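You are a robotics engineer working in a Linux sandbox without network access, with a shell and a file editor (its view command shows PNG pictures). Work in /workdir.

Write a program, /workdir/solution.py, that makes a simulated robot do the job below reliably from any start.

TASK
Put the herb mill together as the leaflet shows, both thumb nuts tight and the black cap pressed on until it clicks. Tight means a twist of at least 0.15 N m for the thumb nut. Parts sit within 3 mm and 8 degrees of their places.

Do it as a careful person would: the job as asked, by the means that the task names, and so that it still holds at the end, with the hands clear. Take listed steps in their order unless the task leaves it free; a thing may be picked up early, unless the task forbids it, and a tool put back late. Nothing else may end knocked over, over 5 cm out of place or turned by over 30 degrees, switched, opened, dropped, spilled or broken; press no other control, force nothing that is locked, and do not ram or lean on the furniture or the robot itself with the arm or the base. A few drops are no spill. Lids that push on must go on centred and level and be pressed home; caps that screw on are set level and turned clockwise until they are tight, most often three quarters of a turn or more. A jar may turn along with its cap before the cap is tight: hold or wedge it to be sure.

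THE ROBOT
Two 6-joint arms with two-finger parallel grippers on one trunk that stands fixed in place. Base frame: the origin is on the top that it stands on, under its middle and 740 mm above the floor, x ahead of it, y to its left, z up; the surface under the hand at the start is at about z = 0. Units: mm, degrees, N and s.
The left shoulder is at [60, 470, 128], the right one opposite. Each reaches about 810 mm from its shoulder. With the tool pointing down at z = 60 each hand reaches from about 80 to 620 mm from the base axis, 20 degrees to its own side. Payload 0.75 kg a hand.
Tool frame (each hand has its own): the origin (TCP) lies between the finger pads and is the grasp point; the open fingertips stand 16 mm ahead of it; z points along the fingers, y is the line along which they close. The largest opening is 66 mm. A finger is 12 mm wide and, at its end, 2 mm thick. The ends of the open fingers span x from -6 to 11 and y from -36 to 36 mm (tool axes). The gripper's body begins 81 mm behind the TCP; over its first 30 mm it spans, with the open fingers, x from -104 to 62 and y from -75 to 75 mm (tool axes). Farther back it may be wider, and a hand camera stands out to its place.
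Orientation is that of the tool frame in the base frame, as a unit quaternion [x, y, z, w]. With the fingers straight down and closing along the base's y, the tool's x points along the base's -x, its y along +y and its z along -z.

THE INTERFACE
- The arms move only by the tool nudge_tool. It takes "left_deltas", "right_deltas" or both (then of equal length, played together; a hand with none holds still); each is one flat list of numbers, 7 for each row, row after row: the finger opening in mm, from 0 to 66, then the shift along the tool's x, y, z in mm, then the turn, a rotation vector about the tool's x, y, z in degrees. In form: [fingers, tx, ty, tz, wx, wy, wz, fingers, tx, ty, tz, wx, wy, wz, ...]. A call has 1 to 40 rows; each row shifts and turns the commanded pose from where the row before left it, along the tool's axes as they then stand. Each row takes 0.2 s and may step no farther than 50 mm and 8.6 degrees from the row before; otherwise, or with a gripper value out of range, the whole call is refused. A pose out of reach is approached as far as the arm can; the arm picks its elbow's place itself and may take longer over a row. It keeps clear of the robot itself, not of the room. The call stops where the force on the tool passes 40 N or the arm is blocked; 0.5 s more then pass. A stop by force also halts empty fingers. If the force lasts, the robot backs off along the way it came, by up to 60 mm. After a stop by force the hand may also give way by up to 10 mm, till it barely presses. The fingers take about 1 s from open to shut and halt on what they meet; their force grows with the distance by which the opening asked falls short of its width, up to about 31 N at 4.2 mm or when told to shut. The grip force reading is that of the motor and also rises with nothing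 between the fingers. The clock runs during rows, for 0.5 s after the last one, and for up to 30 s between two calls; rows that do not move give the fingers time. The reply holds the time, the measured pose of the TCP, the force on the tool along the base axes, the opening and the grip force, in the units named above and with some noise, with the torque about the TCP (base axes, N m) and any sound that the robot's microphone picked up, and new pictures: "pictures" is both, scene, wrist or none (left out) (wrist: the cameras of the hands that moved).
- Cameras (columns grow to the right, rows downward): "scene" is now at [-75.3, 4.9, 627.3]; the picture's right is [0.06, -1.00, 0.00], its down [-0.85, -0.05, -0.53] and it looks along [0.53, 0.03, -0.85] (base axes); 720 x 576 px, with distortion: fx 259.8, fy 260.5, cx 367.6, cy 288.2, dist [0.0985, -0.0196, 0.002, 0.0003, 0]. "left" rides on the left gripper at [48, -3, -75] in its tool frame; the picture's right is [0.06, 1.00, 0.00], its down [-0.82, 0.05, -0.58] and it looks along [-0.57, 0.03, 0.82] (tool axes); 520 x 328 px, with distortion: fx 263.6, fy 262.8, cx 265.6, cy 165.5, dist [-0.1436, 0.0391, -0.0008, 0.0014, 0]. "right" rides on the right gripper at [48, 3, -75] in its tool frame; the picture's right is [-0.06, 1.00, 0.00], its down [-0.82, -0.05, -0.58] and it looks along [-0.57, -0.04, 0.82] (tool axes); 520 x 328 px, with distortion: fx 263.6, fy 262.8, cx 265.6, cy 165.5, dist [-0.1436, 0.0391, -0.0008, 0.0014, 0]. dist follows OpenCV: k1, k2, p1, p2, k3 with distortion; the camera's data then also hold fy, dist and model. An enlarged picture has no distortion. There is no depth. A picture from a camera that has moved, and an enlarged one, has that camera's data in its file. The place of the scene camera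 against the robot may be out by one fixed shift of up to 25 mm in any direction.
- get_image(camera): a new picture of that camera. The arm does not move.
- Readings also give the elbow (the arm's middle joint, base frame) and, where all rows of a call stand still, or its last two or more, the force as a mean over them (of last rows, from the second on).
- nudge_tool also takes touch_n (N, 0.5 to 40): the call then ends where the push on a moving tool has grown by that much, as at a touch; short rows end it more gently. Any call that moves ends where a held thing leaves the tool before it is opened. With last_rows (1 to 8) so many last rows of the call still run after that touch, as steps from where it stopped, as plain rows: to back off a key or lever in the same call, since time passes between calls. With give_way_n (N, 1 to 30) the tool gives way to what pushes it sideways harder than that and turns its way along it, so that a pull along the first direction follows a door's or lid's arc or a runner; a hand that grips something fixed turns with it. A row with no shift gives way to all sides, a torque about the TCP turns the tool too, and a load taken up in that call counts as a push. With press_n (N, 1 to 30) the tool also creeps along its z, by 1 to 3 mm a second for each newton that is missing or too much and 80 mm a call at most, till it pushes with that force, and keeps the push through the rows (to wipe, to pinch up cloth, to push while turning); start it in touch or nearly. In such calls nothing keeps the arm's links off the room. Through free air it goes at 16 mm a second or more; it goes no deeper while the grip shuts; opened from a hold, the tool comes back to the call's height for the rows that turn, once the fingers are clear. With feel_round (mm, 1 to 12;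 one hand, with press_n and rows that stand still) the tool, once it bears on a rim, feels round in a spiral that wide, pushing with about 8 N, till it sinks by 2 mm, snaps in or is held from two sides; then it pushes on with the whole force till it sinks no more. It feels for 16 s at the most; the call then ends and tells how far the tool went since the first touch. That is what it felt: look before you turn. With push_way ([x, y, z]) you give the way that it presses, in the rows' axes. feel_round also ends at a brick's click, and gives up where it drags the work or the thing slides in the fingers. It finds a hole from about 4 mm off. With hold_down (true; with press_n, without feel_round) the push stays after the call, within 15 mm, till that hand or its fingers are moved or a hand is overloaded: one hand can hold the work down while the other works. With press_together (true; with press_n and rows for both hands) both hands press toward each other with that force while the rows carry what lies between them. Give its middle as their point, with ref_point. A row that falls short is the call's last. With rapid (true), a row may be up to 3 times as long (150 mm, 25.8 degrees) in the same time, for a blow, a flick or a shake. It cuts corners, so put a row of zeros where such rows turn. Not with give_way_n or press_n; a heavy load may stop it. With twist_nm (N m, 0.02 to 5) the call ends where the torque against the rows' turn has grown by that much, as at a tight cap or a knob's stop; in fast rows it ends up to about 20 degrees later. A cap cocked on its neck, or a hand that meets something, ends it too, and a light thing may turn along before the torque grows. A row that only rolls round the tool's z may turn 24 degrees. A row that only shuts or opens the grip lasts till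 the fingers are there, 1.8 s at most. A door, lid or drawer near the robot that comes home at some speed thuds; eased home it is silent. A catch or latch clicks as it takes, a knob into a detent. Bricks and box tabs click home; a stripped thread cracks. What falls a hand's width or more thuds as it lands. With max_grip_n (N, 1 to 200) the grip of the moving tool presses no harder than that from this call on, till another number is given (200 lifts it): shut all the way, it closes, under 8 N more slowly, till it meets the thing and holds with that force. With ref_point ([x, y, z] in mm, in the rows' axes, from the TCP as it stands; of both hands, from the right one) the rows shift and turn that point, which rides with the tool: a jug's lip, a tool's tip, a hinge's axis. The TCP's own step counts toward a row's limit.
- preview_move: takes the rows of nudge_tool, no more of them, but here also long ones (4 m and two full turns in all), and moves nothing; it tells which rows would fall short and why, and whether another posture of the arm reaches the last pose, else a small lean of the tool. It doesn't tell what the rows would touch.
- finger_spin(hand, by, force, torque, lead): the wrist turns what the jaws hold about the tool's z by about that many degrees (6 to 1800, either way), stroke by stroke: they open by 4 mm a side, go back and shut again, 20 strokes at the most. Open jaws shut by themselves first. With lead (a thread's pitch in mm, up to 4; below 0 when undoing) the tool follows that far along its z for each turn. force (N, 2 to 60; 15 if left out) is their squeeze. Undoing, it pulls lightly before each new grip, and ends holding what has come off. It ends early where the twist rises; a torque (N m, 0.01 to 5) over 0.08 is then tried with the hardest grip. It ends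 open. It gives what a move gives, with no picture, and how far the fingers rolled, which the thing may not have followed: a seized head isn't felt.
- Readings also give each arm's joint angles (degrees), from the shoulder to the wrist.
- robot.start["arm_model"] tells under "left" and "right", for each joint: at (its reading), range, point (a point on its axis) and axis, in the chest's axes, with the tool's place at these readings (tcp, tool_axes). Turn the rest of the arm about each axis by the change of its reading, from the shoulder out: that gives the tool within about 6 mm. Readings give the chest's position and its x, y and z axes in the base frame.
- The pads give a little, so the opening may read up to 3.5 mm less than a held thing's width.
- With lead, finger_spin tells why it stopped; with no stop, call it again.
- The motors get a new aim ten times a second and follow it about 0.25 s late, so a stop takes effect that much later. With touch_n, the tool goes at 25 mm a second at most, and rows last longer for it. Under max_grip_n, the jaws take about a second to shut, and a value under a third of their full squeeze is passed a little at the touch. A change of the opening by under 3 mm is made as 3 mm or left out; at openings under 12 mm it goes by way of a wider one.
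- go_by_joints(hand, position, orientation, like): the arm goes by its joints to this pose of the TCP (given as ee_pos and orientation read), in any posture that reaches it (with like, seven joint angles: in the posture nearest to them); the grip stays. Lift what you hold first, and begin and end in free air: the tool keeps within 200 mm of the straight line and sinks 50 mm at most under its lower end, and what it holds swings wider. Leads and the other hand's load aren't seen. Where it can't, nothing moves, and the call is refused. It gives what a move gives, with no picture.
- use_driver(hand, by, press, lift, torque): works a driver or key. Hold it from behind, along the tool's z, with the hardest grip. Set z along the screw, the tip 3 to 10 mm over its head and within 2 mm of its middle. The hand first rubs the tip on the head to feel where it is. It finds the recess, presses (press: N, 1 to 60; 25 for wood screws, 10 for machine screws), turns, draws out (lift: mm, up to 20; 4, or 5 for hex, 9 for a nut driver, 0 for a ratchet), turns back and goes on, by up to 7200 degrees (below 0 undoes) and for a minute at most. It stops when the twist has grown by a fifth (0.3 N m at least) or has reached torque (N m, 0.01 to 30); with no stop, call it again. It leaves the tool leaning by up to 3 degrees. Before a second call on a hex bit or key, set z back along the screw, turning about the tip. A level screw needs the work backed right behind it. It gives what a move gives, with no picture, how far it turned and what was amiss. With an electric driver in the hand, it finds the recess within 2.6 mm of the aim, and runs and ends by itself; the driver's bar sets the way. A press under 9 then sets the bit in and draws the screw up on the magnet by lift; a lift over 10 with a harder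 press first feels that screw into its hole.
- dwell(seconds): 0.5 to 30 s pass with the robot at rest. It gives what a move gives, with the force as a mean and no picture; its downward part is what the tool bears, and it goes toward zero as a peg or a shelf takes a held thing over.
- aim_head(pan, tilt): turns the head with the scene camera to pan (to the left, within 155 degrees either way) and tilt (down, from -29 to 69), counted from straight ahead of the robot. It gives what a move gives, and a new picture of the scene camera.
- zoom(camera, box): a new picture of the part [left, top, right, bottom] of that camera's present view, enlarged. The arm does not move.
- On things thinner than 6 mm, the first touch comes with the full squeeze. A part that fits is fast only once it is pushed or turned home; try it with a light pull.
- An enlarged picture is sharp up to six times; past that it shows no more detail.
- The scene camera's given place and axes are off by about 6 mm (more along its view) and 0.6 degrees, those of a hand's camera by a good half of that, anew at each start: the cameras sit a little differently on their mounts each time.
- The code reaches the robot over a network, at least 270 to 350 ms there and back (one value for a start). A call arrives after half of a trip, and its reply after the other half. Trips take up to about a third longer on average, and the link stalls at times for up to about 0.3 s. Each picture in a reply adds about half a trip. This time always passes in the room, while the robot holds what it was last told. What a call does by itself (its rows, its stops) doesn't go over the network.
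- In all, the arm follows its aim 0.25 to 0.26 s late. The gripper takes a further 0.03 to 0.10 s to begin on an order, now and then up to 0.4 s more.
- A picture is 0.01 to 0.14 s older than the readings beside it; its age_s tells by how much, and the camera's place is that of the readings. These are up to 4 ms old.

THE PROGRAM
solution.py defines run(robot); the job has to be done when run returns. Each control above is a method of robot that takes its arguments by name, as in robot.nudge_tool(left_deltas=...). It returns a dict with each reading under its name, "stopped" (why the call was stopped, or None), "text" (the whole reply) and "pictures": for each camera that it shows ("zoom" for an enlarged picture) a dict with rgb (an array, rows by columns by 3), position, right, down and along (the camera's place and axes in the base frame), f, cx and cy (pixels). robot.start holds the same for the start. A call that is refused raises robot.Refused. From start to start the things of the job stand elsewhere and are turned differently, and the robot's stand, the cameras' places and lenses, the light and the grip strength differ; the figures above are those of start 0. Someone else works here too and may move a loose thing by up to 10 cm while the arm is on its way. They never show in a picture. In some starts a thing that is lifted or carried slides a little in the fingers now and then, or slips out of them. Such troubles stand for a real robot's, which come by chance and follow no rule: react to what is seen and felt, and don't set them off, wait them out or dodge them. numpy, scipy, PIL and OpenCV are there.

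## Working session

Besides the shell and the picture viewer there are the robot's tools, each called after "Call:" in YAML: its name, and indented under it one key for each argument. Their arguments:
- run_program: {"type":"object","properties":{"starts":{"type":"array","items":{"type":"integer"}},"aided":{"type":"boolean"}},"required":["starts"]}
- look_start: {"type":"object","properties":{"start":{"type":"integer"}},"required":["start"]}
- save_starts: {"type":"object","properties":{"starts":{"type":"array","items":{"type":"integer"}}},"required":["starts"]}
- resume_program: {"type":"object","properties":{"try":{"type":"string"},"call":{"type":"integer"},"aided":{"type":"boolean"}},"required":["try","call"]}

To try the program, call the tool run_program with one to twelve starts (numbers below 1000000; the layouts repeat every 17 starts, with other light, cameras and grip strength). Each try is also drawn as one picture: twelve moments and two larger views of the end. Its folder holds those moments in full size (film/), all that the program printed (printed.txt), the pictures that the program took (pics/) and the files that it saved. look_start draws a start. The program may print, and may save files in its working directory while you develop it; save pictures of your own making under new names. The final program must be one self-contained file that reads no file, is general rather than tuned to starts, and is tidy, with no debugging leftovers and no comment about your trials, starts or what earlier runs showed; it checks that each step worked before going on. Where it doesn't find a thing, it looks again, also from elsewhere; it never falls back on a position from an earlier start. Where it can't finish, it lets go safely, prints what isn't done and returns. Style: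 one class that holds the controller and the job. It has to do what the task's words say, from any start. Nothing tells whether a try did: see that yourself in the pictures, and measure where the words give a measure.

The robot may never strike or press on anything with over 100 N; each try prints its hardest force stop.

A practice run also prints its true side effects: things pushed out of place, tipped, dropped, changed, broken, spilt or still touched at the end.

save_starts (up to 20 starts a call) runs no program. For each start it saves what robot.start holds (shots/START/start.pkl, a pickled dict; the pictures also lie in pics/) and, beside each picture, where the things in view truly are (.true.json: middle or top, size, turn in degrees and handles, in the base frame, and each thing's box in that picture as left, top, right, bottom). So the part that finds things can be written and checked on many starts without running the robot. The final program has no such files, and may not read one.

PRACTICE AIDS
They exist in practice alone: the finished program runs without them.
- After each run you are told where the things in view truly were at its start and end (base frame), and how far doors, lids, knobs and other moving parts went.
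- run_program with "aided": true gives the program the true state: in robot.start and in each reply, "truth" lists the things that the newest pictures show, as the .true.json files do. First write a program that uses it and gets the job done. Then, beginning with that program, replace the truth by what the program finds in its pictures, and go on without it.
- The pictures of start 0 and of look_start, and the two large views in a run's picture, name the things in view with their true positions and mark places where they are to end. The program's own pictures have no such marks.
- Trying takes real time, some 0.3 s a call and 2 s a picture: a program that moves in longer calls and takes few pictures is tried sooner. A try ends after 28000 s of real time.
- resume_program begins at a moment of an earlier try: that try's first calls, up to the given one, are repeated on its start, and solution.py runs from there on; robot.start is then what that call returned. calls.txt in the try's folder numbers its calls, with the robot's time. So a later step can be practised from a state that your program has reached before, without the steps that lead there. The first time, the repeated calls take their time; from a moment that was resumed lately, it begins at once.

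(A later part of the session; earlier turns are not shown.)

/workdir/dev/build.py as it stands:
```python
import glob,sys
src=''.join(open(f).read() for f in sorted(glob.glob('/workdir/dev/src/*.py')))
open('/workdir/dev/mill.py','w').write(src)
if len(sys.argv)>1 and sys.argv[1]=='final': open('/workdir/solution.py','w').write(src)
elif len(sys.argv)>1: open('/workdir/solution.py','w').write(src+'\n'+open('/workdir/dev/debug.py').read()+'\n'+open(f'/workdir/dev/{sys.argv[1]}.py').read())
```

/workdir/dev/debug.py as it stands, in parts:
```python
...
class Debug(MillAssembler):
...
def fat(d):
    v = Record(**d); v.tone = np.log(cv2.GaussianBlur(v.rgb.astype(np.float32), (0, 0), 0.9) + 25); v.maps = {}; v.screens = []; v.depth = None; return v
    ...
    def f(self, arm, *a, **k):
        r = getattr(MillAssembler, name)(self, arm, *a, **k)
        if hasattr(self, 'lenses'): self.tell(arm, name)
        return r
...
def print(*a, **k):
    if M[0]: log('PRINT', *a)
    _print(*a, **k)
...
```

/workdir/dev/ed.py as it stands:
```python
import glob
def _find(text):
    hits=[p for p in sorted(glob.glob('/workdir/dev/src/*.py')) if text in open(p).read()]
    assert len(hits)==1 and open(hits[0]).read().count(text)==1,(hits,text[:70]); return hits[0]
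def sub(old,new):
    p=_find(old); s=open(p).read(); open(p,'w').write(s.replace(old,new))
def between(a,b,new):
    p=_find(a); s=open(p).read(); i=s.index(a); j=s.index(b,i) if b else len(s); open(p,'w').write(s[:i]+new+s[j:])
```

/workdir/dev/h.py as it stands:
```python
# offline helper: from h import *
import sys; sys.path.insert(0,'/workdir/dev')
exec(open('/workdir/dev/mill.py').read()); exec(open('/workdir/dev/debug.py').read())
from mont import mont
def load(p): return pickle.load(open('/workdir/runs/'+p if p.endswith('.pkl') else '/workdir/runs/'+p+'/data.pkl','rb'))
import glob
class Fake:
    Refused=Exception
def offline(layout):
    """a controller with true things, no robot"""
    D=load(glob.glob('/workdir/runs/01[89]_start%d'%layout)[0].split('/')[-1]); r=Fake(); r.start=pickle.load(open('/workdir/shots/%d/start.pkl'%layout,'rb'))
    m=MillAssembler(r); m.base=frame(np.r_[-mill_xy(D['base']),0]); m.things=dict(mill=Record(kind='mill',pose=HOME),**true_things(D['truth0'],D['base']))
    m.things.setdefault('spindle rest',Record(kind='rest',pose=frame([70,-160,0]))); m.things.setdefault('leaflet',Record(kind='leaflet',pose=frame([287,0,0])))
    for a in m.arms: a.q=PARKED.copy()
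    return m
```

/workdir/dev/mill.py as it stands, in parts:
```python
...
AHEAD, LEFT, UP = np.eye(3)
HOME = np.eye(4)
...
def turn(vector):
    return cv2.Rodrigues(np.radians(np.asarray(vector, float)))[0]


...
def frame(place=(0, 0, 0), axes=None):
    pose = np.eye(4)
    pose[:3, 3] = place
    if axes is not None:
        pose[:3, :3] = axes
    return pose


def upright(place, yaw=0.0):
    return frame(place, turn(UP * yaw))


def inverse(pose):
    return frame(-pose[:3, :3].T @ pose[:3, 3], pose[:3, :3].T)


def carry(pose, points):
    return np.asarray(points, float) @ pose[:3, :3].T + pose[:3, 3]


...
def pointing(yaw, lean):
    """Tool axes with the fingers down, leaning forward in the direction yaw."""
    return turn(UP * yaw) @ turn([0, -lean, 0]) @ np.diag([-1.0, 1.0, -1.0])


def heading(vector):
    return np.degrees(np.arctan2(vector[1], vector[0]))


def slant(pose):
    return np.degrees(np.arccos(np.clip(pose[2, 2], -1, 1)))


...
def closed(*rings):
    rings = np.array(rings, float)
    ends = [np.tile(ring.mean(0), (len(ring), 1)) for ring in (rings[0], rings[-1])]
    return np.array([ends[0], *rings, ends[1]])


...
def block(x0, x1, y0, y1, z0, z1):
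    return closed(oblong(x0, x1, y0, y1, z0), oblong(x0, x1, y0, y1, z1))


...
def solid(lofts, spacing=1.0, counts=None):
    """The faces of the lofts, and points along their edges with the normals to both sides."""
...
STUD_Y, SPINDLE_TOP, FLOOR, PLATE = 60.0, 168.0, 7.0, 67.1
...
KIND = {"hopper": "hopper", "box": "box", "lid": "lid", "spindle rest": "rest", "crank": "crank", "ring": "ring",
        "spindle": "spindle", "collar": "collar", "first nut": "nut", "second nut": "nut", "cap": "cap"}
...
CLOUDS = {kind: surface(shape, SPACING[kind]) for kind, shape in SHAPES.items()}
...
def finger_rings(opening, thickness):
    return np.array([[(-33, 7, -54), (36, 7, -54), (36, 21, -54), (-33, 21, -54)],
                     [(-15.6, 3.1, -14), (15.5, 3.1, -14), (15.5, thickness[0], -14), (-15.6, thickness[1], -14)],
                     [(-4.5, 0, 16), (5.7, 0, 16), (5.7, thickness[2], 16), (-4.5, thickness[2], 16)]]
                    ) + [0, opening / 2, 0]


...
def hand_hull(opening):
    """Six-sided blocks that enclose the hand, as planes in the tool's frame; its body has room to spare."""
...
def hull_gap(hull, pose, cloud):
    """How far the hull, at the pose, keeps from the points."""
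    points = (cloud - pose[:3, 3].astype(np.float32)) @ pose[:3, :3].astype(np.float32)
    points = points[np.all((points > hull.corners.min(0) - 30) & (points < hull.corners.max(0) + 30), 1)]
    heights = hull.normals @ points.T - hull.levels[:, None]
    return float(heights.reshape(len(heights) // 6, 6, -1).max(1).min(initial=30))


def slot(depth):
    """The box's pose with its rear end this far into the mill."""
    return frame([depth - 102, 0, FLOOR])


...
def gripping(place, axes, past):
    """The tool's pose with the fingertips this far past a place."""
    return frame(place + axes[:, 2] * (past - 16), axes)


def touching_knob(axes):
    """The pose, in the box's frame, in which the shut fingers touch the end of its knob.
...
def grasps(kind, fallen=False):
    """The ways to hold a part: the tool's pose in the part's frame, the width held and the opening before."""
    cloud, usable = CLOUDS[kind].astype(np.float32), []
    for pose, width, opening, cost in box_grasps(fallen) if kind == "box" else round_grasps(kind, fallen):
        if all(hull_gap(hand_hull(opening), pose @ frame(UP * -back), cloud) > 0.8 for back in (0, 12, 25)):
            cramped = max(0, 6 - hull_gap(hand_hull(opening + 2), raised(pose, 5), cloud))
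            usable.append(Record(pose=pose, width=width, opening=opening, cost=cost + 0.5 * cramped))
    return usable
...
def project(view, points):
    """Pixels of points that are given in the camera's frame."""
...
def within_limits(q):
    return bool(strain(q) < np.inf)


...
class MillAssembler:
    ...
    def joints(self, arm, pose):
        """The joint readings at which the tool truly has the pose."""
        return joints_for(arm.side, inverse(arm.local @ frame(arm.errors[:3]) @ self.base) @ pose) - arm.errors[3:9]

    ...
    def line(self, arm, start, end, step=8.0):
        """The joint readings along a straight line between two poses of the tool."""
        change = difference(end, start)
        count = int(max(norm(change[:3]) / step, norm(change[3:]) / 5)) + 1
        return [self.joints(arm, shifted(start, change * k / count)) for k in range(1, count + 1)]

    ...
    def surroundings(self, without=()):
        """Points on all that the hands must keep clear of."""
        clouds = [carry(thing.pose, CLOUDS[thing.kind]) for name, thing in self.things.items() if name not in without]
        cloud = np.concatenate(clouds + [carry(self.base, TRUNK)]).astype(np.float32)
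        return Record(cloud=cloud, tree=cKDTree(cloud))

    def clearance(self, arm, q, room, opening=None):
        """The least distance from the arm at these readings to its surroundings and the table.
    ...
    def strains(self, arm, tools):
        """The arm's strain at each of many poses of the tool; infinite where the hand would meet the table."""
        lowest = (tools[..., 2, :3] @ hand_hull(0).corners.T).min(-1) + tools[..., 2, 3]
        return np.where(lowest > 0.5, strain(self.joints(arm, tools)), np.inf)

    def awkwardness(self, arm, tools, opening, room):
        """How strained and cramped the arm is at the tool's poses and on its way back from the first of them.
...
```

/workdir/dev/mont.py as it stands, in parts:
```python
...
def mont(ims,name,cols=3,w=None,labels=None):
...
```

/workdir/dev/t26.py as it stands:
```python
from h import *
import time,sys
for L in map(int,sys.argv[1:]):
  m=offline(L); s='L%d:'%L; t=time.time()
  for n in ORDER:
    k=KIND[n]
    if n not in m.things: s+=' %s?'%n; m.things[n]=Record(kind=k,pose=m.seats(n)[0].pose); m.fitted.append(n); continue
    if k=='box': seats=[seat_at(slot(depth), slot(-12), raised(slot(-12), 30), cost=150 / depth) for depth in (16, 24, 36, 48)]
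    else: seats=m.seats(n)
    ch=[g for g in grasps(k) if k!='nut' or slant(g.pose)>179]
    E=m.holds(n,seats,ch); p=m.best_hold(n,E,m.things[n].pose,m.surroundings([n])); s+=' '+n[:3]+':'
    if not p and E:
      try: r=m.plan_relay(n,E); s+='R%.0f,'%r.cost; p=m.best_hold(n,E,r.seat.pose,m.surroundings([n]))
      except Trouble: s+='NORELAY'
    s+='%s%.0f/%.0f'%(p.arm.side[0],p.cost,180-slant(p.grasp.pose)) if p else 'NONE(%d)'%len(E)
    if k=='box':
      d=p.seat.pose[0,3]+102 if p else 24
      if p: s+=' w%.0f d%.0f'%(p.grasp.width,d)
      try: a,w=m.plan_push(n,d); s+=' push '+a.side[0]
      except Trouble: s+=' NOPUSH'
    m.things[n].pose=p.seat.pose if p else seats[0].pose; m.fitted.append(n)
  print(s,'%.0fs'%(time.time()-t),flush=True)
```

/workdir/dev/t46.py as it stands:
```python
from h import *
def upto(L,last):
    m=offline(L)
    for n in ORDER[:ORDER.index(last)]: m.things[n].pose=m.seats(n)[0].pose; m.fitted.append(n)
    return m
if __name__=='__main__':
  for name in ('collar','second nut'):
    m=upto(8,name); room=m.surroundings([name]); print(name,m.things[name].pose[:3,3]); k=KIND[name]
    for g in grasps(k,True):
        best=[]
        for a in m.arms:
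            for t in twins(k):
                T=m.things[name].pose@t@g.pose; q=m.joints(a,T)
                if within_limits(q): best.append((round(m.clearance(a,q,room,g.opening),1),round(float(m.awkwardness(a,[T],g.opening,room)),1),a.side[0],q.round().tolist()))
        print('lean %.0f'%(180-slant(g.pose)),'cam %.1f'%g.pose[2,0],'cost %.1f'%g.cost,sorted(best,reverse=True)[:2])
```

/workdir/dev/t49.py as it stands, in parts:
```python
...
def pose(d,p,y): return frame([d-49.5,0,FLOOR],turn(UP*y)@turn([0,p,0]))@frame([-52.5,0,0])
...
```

```bash
cd /workdir/dev; cat > e.py <<'E'
from ed import *
between("""    rings = finger_rings(opening, (11.5, 11.5, 2))
""","""    shape = solid(lofts, 1000)
""","""    rings = finger_rings(opening, (11.5, 11.5, 2))
    rail = [[(-x, y, -103), (-x, y, -79), (x, y, -79), (x, y, -103)] for x, y in ((36, 0), (26, 77))]
    half = [closed(*rings[:2]), closed(*rings[1:]), block(-28, 28, opening / 2, opening / 2 + 28, -79, -52), closed(*rail)]
    lofts = [*half, *map(mirrored, half), block(30, 71, -17, 17, -107, -69),
             block(-113, -30, -28, 28, -159, -95), block(-43, 43, -41, 41, -240, -103)]
""")
E
python3 e.py; python3 build.py; cat > t51.py <<'E'
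from h import *
ims=[];labs=[]; h=hand_hull(20)
print(hull_gap(h,HOME,np.array([[0,60,-90.]],np.float32)),hull_gap(h,HOME,np.array([[0,-60,-90.]],np.float32)),hull_gap(h,HOME,np.array([[35,-70,-90.]],np.float32)),hull_gap(h,HOME,np.array([[0,70,-70.]],np.float32)))
for k in (0,1,2,3,5,7,8,10):
    d=pickle.load(open('/workdir/runs/057_start0/g%02d.pkl'%k,'rb')); v=fat(d['view']); im=v.rgb.copy(); im=np.clip((im/255.)**0.6*255,0,255).astype(np.uint8)
    for c in (h.corners[24:32],h.corners[56:64]):
      P=project(v,carry(inverse(v.pose)@d['tool'],c)).round().astype(int)
      for i in range(4):
        for a,b in ((i,(i+1)%4),(4+i,4+(i+1)%4),(i,4+i)): cv2.line(im,tuple(map(int,P[a])),tuple(map(int,P[b])),(255,0,255),1)
    ims.append(im[60:520,170:620]); labs.append('op %.0f roll %d'%(d['op'],d['roll']))
mont(ims,'/workdir/m.png',4,400,labs)
E
python3 t51.py
```

```text
-11.0 -11.0 8.023529052734375 9.0
```

View /workdir/m.png

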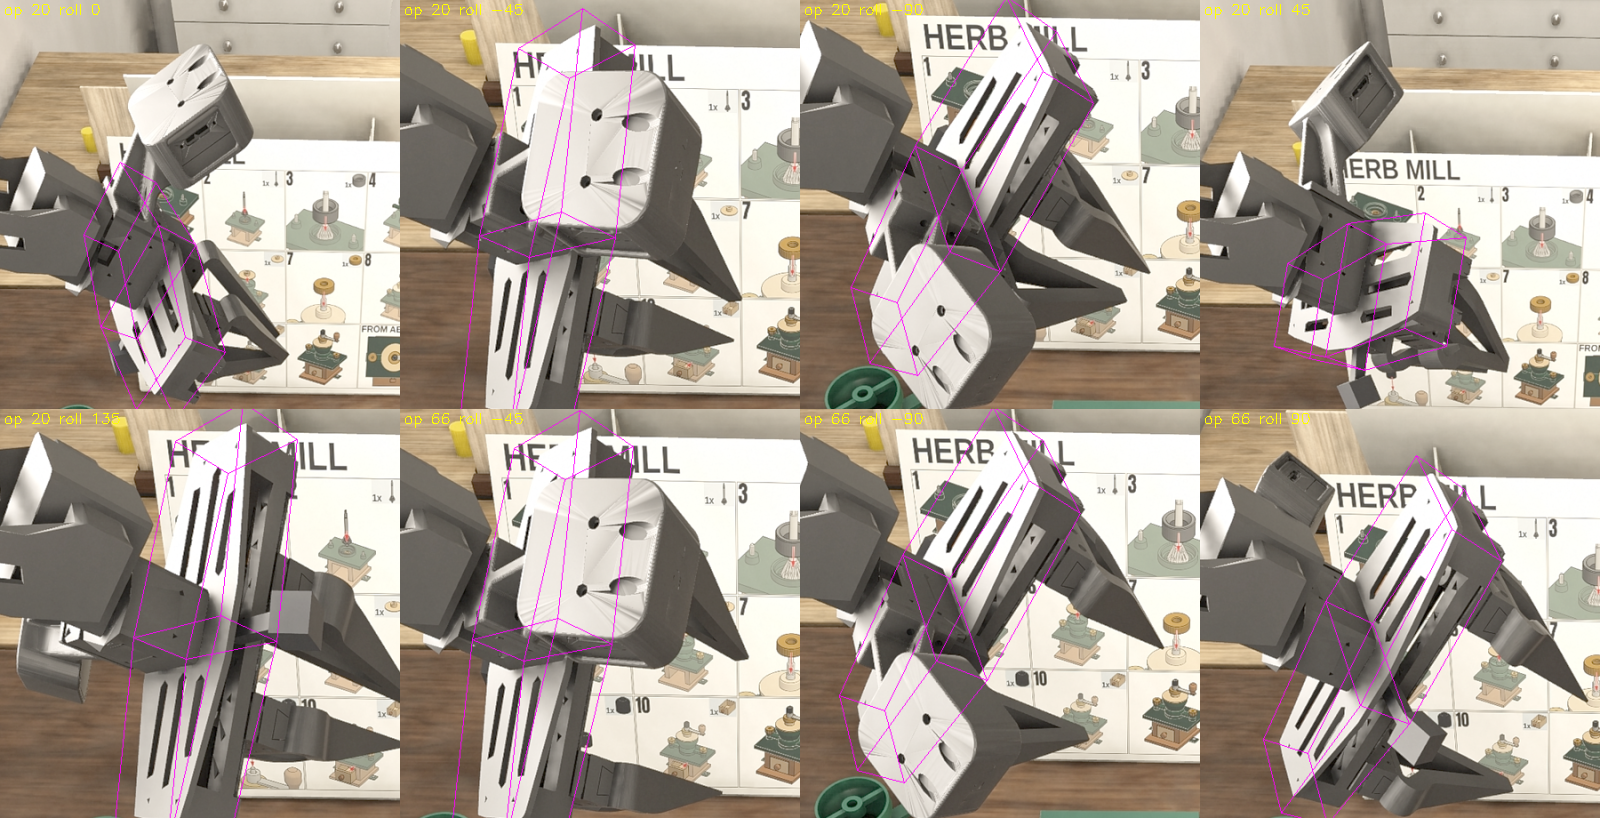

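```bash
cd /workdir/dev; cat > t50.py <<'E'
from t46 import *
import sys
def blocks(op,T,cl):
    h=hand_hull(op); P=(cl-T[:3,3])@T[:3,:3]; H=(h.normals@P.T-h.levels[:,None]).reshape(len(h.levels)//6,6,-1).max(1); k,i=np.unravel_index(H.argmin(),H.shape); return round(float(H.min()),1),int(k),cl[i].round().tolist()
for name,stage in (('collar','collar'),('second nut','second nut')):
  for off in (-1.5,0,1.5):
    m=upto(8,stage); room=m.surroundings([name]); k=KIND[name]; print(name,off)
    for a in m.arms: a.errors[3]=off
    for g in grasps(k):
        ok=[];why=[]
        for a in m.arms:
            for yaw in range(0,360,5):
                T=m.things[name].pose@upright([0,0,0],yaw)@g.pose; q=m.joints(a,T)
                if within_limits(q):
                    w=float(m.awkwardness(a,[T],g.opening,room))
                    if w<np.inf: ok.append('%s%d:%.0f(g%.0f q%.0f)'%(a.side[0],yaw,w,m.clearance(a,q,room,g.opening),q[0]))
                    else: why.append(([round(m.clearance(a,m.joints(a,T@frame(UP*-b)),room,g.opening)) for b in (0,20,45)],yaw))
        if ok or why: print('  lean %.0f'%(180-slant(g.pose)),'cam %.1f'%g.pose[2,0],*ok,'' if ok else max(why,key=lambda w:min(w[0])))
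E
python3 t50.py; python3 - <<'E'
import sys; sys.path.insert(0,'/workdir/dev')
from t46 import *
m=offline(8)
for n,t in m.things.items(): print(n,(t.pose[:3,3]-m.base[:3,3]).round(),round(heading(t.pose[:3,0])),end='; ')
E
```

```text
collar -1.5
  lean 32 cam -0.5 l310:4(g1 q73) l315:4(g1 q74) l320:4(g1 q75) l325:5(g1 q75) 
  lean 32 cam 0.5 l130:4(g2 q73) l135:3(g2 q74) l140:4(g2 q75) l145:5(g2 q75) 
  lean 40 cam -0.6 ([-1, 14, 19], 340)
  lean 40 cam 0.6 ([-1, 14, 19], 160)
  lean 48 cam -0.7 ([-7, 6, 14], 335)
  lean 48 cam 0.7 ([-7, 6, 14], 155)
  lean 56 cam -0.8 ([-12, -8, 2], 325)
  lean 56 cam 0.8 ([-25, -14, -13], 120)
collar 0
  lean 32 cam -0.5 l310:3(g1 q72) l315:3(g1 q72) l320:4(g1 q73) l325:4(g1 q74) l330:4(g1 q75) 
  lean 32 cam 0.5 l130:3(g2 q72) l135:3(g2 q72) l140:3(g2 q73) l145:4(g2 q74) l150:4(g2 q75) 
  lean 40 cam -0.6 ([-1, 14, 19], 340)
  lean 40 cam 0.6 ([-1, 14, 19], 160)
  lean 48 cam -0.7 ([-7, 6, 14], 335)
  lean 48 cam 0.7 ([-7, 6, 14], 155)
  lean 56 cam -0.8 ([-12, -8, 2], 325)
  lean 56 cam 0.8 ([-25, -23, -24], 55)
collar 1.5
  lean 24 cam -0.4 l310:4(g1 q75) l315:3(g1 q76) 
  lean 24 cam 0.4 l125:3(g2 q75) l130:4(g2 q75) l135:3(g2 q76) 
  lean 32 cam -0.5 l310:3(g1 q70) l315:3(g1 q71) l320:3(g1 q72) l325:3(g1 q72) l330:3(g1 q74) l335:4(g1 q75) 
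  lean 32 cam 0.5 l130:3(g2 q70) l135:2(g2 q71) l140:3(g2 q72) l145:3(g2 q72) l150:3(g2 q74) l155:4(g2 q75) 
  lean 40 cam -0.6 l345:5(g1 q75) 
  lean 40 cam 0.6 l165:5(g2 q75) 
  lean 48 cam -0.7 ([-7, 6, 14], 335)
  lean 48 cam 0.7 ([-7, 6, 14], 155)
  lean 56 cam -0.8 ([-12, -8, 2], 325)
  lean 56 cam 0.8 ([-25, -21, -18], 50)
second nut -1.5
  lean 48 cam -0.7 r70:4(g3 q75) r75:3(g4 q74) r80:2(g3 q74) r85:2(g4 q73) r90:2(g3 q73) r95:2(g4 q74) r100:2(g4 q74) 
  lean 48 cam 0.7 ([-2, 11, 28], 250)
  lean 56 cam -0.8 ([-3, 8, 22], 65)
  lean 56 cam 0.8 ([-23, -12, 2], 245)
second nut 0
  lean 40 cam -0.6 r90:3(g4 q76) r95:3(g3 q76) 
  lean 40 cam 0.6 r270:3(g4 q76) r275:3(g4 q76) 
  lean 48 cam -0.7 r65:4(g3 q75) r70:3(g3 q74) r75:2(g4 q73) r80:2(g3 q72) r85:2(g4 q72) r90:2(g3 q72) r95:1(g4 q72) r100:2(g4 q72) 
  lean 48 cam 0.7 ([-2, 11, 28], 245)
  lean 56 cam -0.8 ([-3, 8, 22], 65)
  lean 56 cam 0.8 ([-23, -12, 2], 245)
second nut 1.5
  lean 40 cam -0.6 r75:4(g4 q76) r80:3(g3 q75) r85:3(g4 q75) r90:2(g4 q74) r95:2(g3 q74) r100:3(g4 q75) 
  lean 40 cam 0.6 r255:4(g4 q76) r260:3(g4 q75) r265:3(g4 q75) r270:2(g4 q74) r275:2(g4 q74) 
  lean 48 cam -0.7 r60:4(g4 q75) r65:3(g3 q73) r70:2(g3 q72) r75:2(g4 q71) r80:1(g3 q71) r85:2(g4 q70) r90:2(g3 q70) r95:1(g4 q71) r100:1(g4 q71) 
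  lean 48 cam 0.7 ([-2, 11, 28], 240)
  lean 56 cam -0.8 ([-3, 8, 22], 65)
  lean 56 cam 0.8 ([-23, -12, 2], 245)
mill [200.  80.   0.] 0; box [151. -98.   0.] 176; spindle [  98. -176.    0.] -109; ring [ 339. -245.    0.] 162; hopper [270. 404.   0.] 25; lid [ 90. 247.   0.] 2; collar [ 55. 129.   0.] -100; crank [ 241. -210.    0.] 56; first nut [ 267. -281.    0.] -22; second nut [   2. -137.    0.] 74; cap [ 257. -385.    0.] -115; leaflet [428.  77.   0.] -3; spindle rest [270. -80.   0.] -90; leaflet2 [741.  80.   0.] 180; 
```

```bash
cd /workdir/dev; (timeout 400 python3 t26.py 8 > a.txt 2>&1 &); cat > t58.py <<'E'
from t46 import *
m=upto(8,'box'); room=m.surroundings(['box']); a=m.arms[0]; cloud=CLOUDS['box'].astype(np.float32)
def pose(d,p,y): return frame([d-49.5,0,FLOOR],turn(UP*y)@turn([0,p,0]))@frame([-52.5,0,0])
for off in (-1,1):
  a.errors[3]=off; print('OFF',off)
  for y in (-7,0,7,14):
    for lean in (21,28,35,42,49):
      for flip in (0,180):
        g=[g for g in (gripping([-31.4,y,34.5],pointing(90+flip,s*lean),4) for s in (1,-1)) if g[1,2]<0][0]
        own=min(hull_gap(hand_hull(20), g @ frame(UP * -back), cloud) for back in (0,12,25))
        if own<0.8: continue
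        s=''; n=0
        for yaw in (0,-5):
          s+=' | yaw %d:'%yaw
          for d in (-9,0,12,24,36,48,60):
            ok=[p for p in range(0,31,1) if within_limits(m.joints(a,pose(d,p,yaw)@g))]
            if ok: c=m.clearance(a,m.joints(a,pose(d,ok[0],yaw)@g),room,20); s+=' %2d/%-3d'%(ok[0],c); n+=c>0
            else: s+='   .   '
        if n>2: print(' y',y,'lean',lean,'flip',flip,s)
  tools=[(yaw,lean,roll,touching_knob(pointing(yaw,lean)@turn(UP*roll))) for yaw,lean,roll in product(range(-150,106,7),range(10,66,6),range(0,360,30)) if pointing(yaw,lean)[0,2]<.55 and yaw<0]
  for d in (12,24,30,36,42,48,60,72,88,94):
    T=np.array([slot(d)@t[3] for t in tools]); S=m.strains(a,T); R=[(round(float(m.awkwardness(a,[T[k]],0,room)),1),tools[k][:3],round(carry(tools[k][3],UP*16)[0])) for k in np.flatnonzero(S<9)]; R=sorted(r for r in R if r[0]<99)
    print('  knob d',d,len(R),R[:3])
E
timeout 560 python3 t58.py; cat a.txt
```

```text
OFF -1
 y -7 lean 42 flip 0  | yaw 0: 21/3   18/2   15/0   11/0    8/0    6/-1   5/-4  | yaw -5: 17/4   15/1   11/1    8/0    4/0    2/-2   1/-5 
 y -7 lean 42 flip 180  | yaw 0: 21/3   18/2   15/0   11/0    8/0    6/-1   5/-5  | yaw -5: 17/4   15/1   11/1    8/0    4/0    2/-3   1/-5 
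 y -7 lean 49 flip 0  | yaw 0: 26/7   24/5   22/-1  19/-3  17/-4  15/-2  13/-5  | yaw -5: 19/8   17/6   15/3   14/-2  12/-4  10/-4   8/-4 
 y -7 lean 49 flip 180  | yaw 0: 26/7   24/5   22/-1  19/-3  17/-4  15/-3  13/-4  | yaw -5: 19/8   17/6   15/3   14/-2  12/-4  10/-4   8/-4 
 y 0 lean 35 flip 0  | yaw 0: 20/0   18/1   15/0   12/0    8/0    5/1    2/-4  | yaw -5: 17/2   15/1   12/1    8/1    5/1    2/0    0/-3 
 y 0 lean 42 flip 0  | yaw 0: 20/8   18/6   14/5   11/4    7/3    6/0    5/-4  | yaw -5: 16/8   14/6   10/5    7/3    3/3    2/-2   0/-5 
 y 7 lean 21 flip 0  | yaw 0: 21/0   18/0   16/0   13/0   10/0    7/-1   4/-6  | yaw -5: 19/0   17/0   14/0   11/0    8/0    5/0    2/-3 
 y 7 lean 21 flip 180  | yaw 0: 21/0   18/0   16/0   13/0   10/0    7/-1   4/-6  | yaw -5: 19/0   17/0   14/0   11/0    8/0    5/0    2/-3 
 y 7 lean 28 flip 0  | yaw 0: 20/1   18/1   15/1   12/1    9/2    6/1    3/-3  | yaw -5: 18/1   15/2   12/2    9/2    6/2    3/0    0/-3 
 y 7 lean 28 flip 180  | yaw 0: 20/1   18/1   15/1   12/1    9/2    6/1    3/-3  | yaw -5: 18/1   15/2   12/2    9/2    6/2    3/0    0/-3 
 y 7 lean 35 flip 0  | yaw 0: 20/5   17/3   14/3   11/3    8/4    5/1    2/-3  | yaw -5: 17/4   14/4   11/4    8/4    4/4    1/0    0/-5 
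 y 7 lean 35 flip 180  | yaw 0: 20/5   17/3   14/3   11/3    8/4    5/0    2/-3  | yaw -5: 17/4   14/4   11/4    8/4    4/4    1/-1   0/-5 
 y 14 lean 21 flip 0  | yaw 0: 20/1   18/1   15/1   12/2   10/3    7/0    4/-4  | yaw -5: 18/2   16/1   13/2   10/2    7/3    4/1    1/-3 
  knob d 12 10 [(3.6, (-136, 52, 0), -96), (3.7, (-136, 52, 180), -96), (3.9, (-143, 58, 0), -119)]
  knob d 24 7 [(3.4, (-129, 46, 0), -82), (3.4, (-129, 52, 90), -90), (4.1, (-129, 46, 180), -82)]
  knob d 30 7 [(3.4, (-122, 46, 0), -73), (3.4, (-122, 46, 180), -73), (3.6, (-129, 46, 0), -82)]
  knob d 36 7 [(4.1, (-122, 46, 180), -73), (4.2, (-122, 46, 0), -73), (4.2, (-122, 46, 90), -76)]
  knob d 42 1 [(4.4, (-115, 46, 90), -74)]
  knob d 48 2 [(4.8, (-115, 46, 90), -74), (5.9, (-122, 34, 60), -67)]
  knob d 60 1 [(4.7, (-115, 34, 60), -66)]
  knob d 72 0 []
  knob d 88 0 []
  knob d 94 0 []
OFF 1
 y -7 lean 35 flip 0  | yaw 0: 18/1   16/0   12/0    9/0    6/-1   3/-2   2/-3  | yaw -5: 15/1   13/0   10/0    6/0    3/0    0/-1   0/-4 
 y -7 lean 35 flip 180  | yaw 0: 18/1   16/0   12/0    9/0    6/-1   3/-2   2/-3  | yaw -5: 15/1   13/0   10/0    6/0    3/0    0/-1   0/-4 
 y -7 lean 42 flip 0  | yaw 0: 18/6   15/4   12/2    9/0    7/0    6/-1   5/-4  | yaw -5: 14/7   12/4    8/3    5/2    3/0    2/-2   1/-5 
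 y -7 lean 42 flip 180  | yaw 0: 18/6   15/4   12/2    9/0    7/0    6/-1   5/-5  | yaw -5: 14/7   12/4    8/3    5/2    3/0    2/-3   1/-5 
 y -7 lean 49 flip 0  | yaw 0: 26/7   24/5   22/-1  19/-3  17/-4  15/-2  13/-5  | yaw -5: 19/8   17/6   15/3   14/-2  12/-4  10/-4   8/-4 
 y -7 lean 49 flip 180  | yaw 0: 26/7   24/5   22/-1  19/-3  17/-4  15/-3  13/-4  | yaw -5: 19/8   17/6   15/3   14/-2  12/-4  10/-4   8/-4 
 y 0 lean 21 flip 0  | yaw 0: 18/0   16/0   13/0   11/-2   8/-4   5/-5   2/-6  | yaw -5: 17/0   15/0   12/0    9/-1   6/-4   3/-5   0/-5 
 y 0 lean 21 flip 180  | yaw 0: 18/0   16/0   13/0   11/-2   8/-4   5/-5   2/-6  | yaw -5: 17/0   15/0   12/0    9/-1   6/-4   3/-5   0/-5 
 y 0 lean 28 flip 0  | yaw 0: 18/1   16/0   13/0   10/0    7/0    4/0    1/-4  | yaw -5: 16/1   13/2   10/1    7/0    4/0    1/0    0/-3 
 y 0 lean 28 flip 180  | yaw 0: 18/1   16/0   13/0   10/0    7/0    4/0    1/-4  | yaw -5: 16/1   13/2   10/1    7/0    4/0    1/0    0/-3 
 y 0 lean 35 flip 0  | yaw 0: 17/3   15/3   12/2    9/2    6/1    3/1    2/-4  | yaw -5: 15/4   12/4    9/3    6/2    2/2    0/0    0/-3 
 y 0 lean 42 flip 0  | yaw 0: 17/10  15/8   12/6    9/4    7/3    6/0    5/-4  | yaw -5: 14/10  11/9    8/6    4/6    3/3    2/-2   0/-5 
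 y 7 lean 21 flip 0  | yaw 0: 18/1   16/1   13/1   10/1    7/0    4/0    2/-3  | yaw -5: 16/2   14/2   11/1    8/1    5/1    2/0    0/-3 
 y 7 lean 21 flip 180  | yaw 0: 18/1   16/1   13/1   10/1    7/0    4/0    2/-3  | yaw -5: 16/2   14/2   11/1    8/1    5/1    2/0    0/-3 
 y 7 lean 28 flip 0  | yaw 0: 17/4   15/3   12/3    9/2    6/2    3/2    0/-4  | yaw -5: 15/4   13/4   10/3    7/3    4/3    0/1    0/-3 
 y 7 lean 28 flip 180  | yaw 0: 17/4   15/3   12/3    9/2    6/2    3/2    0/-4  | yaw -5: 15/4   13/4   10/3    7/3    4/3    0/1    0/-3 
 y 7 lean 35 flip 0  | yaw 0: 17/7   15/5   12/5    9/5    5/5    3/1    2/-3  | yaw -5: 14/7   12/6    8/6    5/5    2/5    0/0    0/-5 
 y 7 lean 35 flip 180  | yaw 0: 17/7   15/5   12/5    9/5    5/5    3/1    2/-3  | yaw -5: 14/7   12/6    8/6    5/5    2/5    0/0    0/-5 
 y 14 lean 21 flip 0  | yaw 0: 18/3   15/3   13/3   10/3    7/3    4/4    1/-4  | yaw -5: 16/3   13/4   11/3    8/3    5/3    2/2    0/-3 
  knob d 12 26 [(2.5, (-136, 52, 0), -96), (2.5, (-136, 52, 180), -96), (2.6, (-143, 58, 0), -119)]
  knob d 24 12 [(2.3, (-129, 46, 0), -82), (2.6, (-129, 52, 90), -90), (3.0, (-129, 46, 180), -82)]
  knob d 30 14 [(2.5, (-122, 46, 0), -73), (2.5, (-122, 46, 180), -73), (2.8, (-129, 46, 0), -82)]
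  knob d 36 13 [(3.5, (-122, 46, 90), -76), (3.5, (-122, 46, 180), -73), (3.6, (-122, 46, 0), -73)]
  knob d 42 11 [(3.3, (-115, 46, 90), -74), (3.7, (-129, 28, 300), -64), (4.0, (-129, 28, 30), -68)]
  knob d 48 9 [(4.1, (-115, 46, 90), -74), (4.2, (-150, 58, 60), -170), (4.6, (-115, 34, 60), -66)]
  knob d 60 7 [(3.0, (-143, 46, 30), -145), (3.3, (-150, 46, 30), -150), (3.8, (-115, 34, 60), -66)]
  knob d 72 2 [(4.6, (-108, 28, 60), -64), (6.1, (-101, 34, 240), -64)]
  knob d 88 0 []
  knob d 94 0 []
L8: spi:r2/32 rin:r3/32 hop:l1/16 fir:r7/0 sec:R11,NONE(1) lid:l1/24 col:l4/32 cra:r8/24 cap:r2/32 box:NONE(0) NOPUSH 65s
```

```bash
cd /workdir/dev; ls; wc -l src/*; cat build.py
```

```text
__pycache__
a.txt
a0.txt
arm.py
b.txt
b0.txt
ba.py
ba0.py
ba2.py
build.py
c.txt
core.py
d.txt
debug.py
e.py
ed.py
found.pkl
ft0.pkl
ft1.pkl
h.py
hyps0.pkl
hyps1.pkl
kin.py
lib.py
mill.py
mm.py
models.py
mon.sh
mon.txt
mont.py
mv.pkl
mv2.pkl
mv3.pkl
parts0.pkl
parts0.py
src
src_043
src_046
src_051
src_052
src_055
src_057
t1.py
t10.py
t11.py
t12.py
t13.py
t14.py
t15.py
t16.py
t17.py
t18.py
t19.py
t2.py
t20.py
t21.py
t22.py
t23.py
t24.py
t25.py
t26.py
t3.py
t30.py
t31.py
t32.py
t33.py
t34.py
t35.py
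t36.py
t37.py
t38.py
t39.py
t4.py
t40.py
t41.py
t42.py
t43.py
t44.py
t45.py
t46.py
t47.py
t48.py
t49.py
t5.py
t50.py
t51.py
t52.py
t53.py
t54.py
t55.py
t56.py
t57.py
t58.py
t6.py
t7.py
t8.py
t9.py
x1.py
x10.py
x11.py
x12.py
x13.py
x14.py
x15.py
x2.py
x3.py
x4.py
x5.py
x6.py
x7.py
x8.py
x9.py
   188 src/10_geometry.py
   243 src/20_shapes.py
   284 src/30_vision.py
    82 src/40_arm.py
   421 src/50_controller.py
   177 src/60_finding.py
   365 src/70_handling.py
    85 src/80_job.py
   144 src/85_rest.py
   121 src/90_run.py
  2110 total
import glob,sys
src=''.join(open(f).read() for f in sorted(glob.glob('/workdir/dev/src/*.py')))
open('/workdir/dev/mill.py','w').write(src)
if len(sys.argv)>1 and sys.argv[1]=='final': open('/workdir/solution.py','w').write(src)
elif len(sys.argv)>1: open('/workdir/solution.py','w').write(src+'\n'+open('/workdir/dev/debug.py').read()+'\n'+open(f'/workdir/dev/{sys.argv[1]}.py').read())
```

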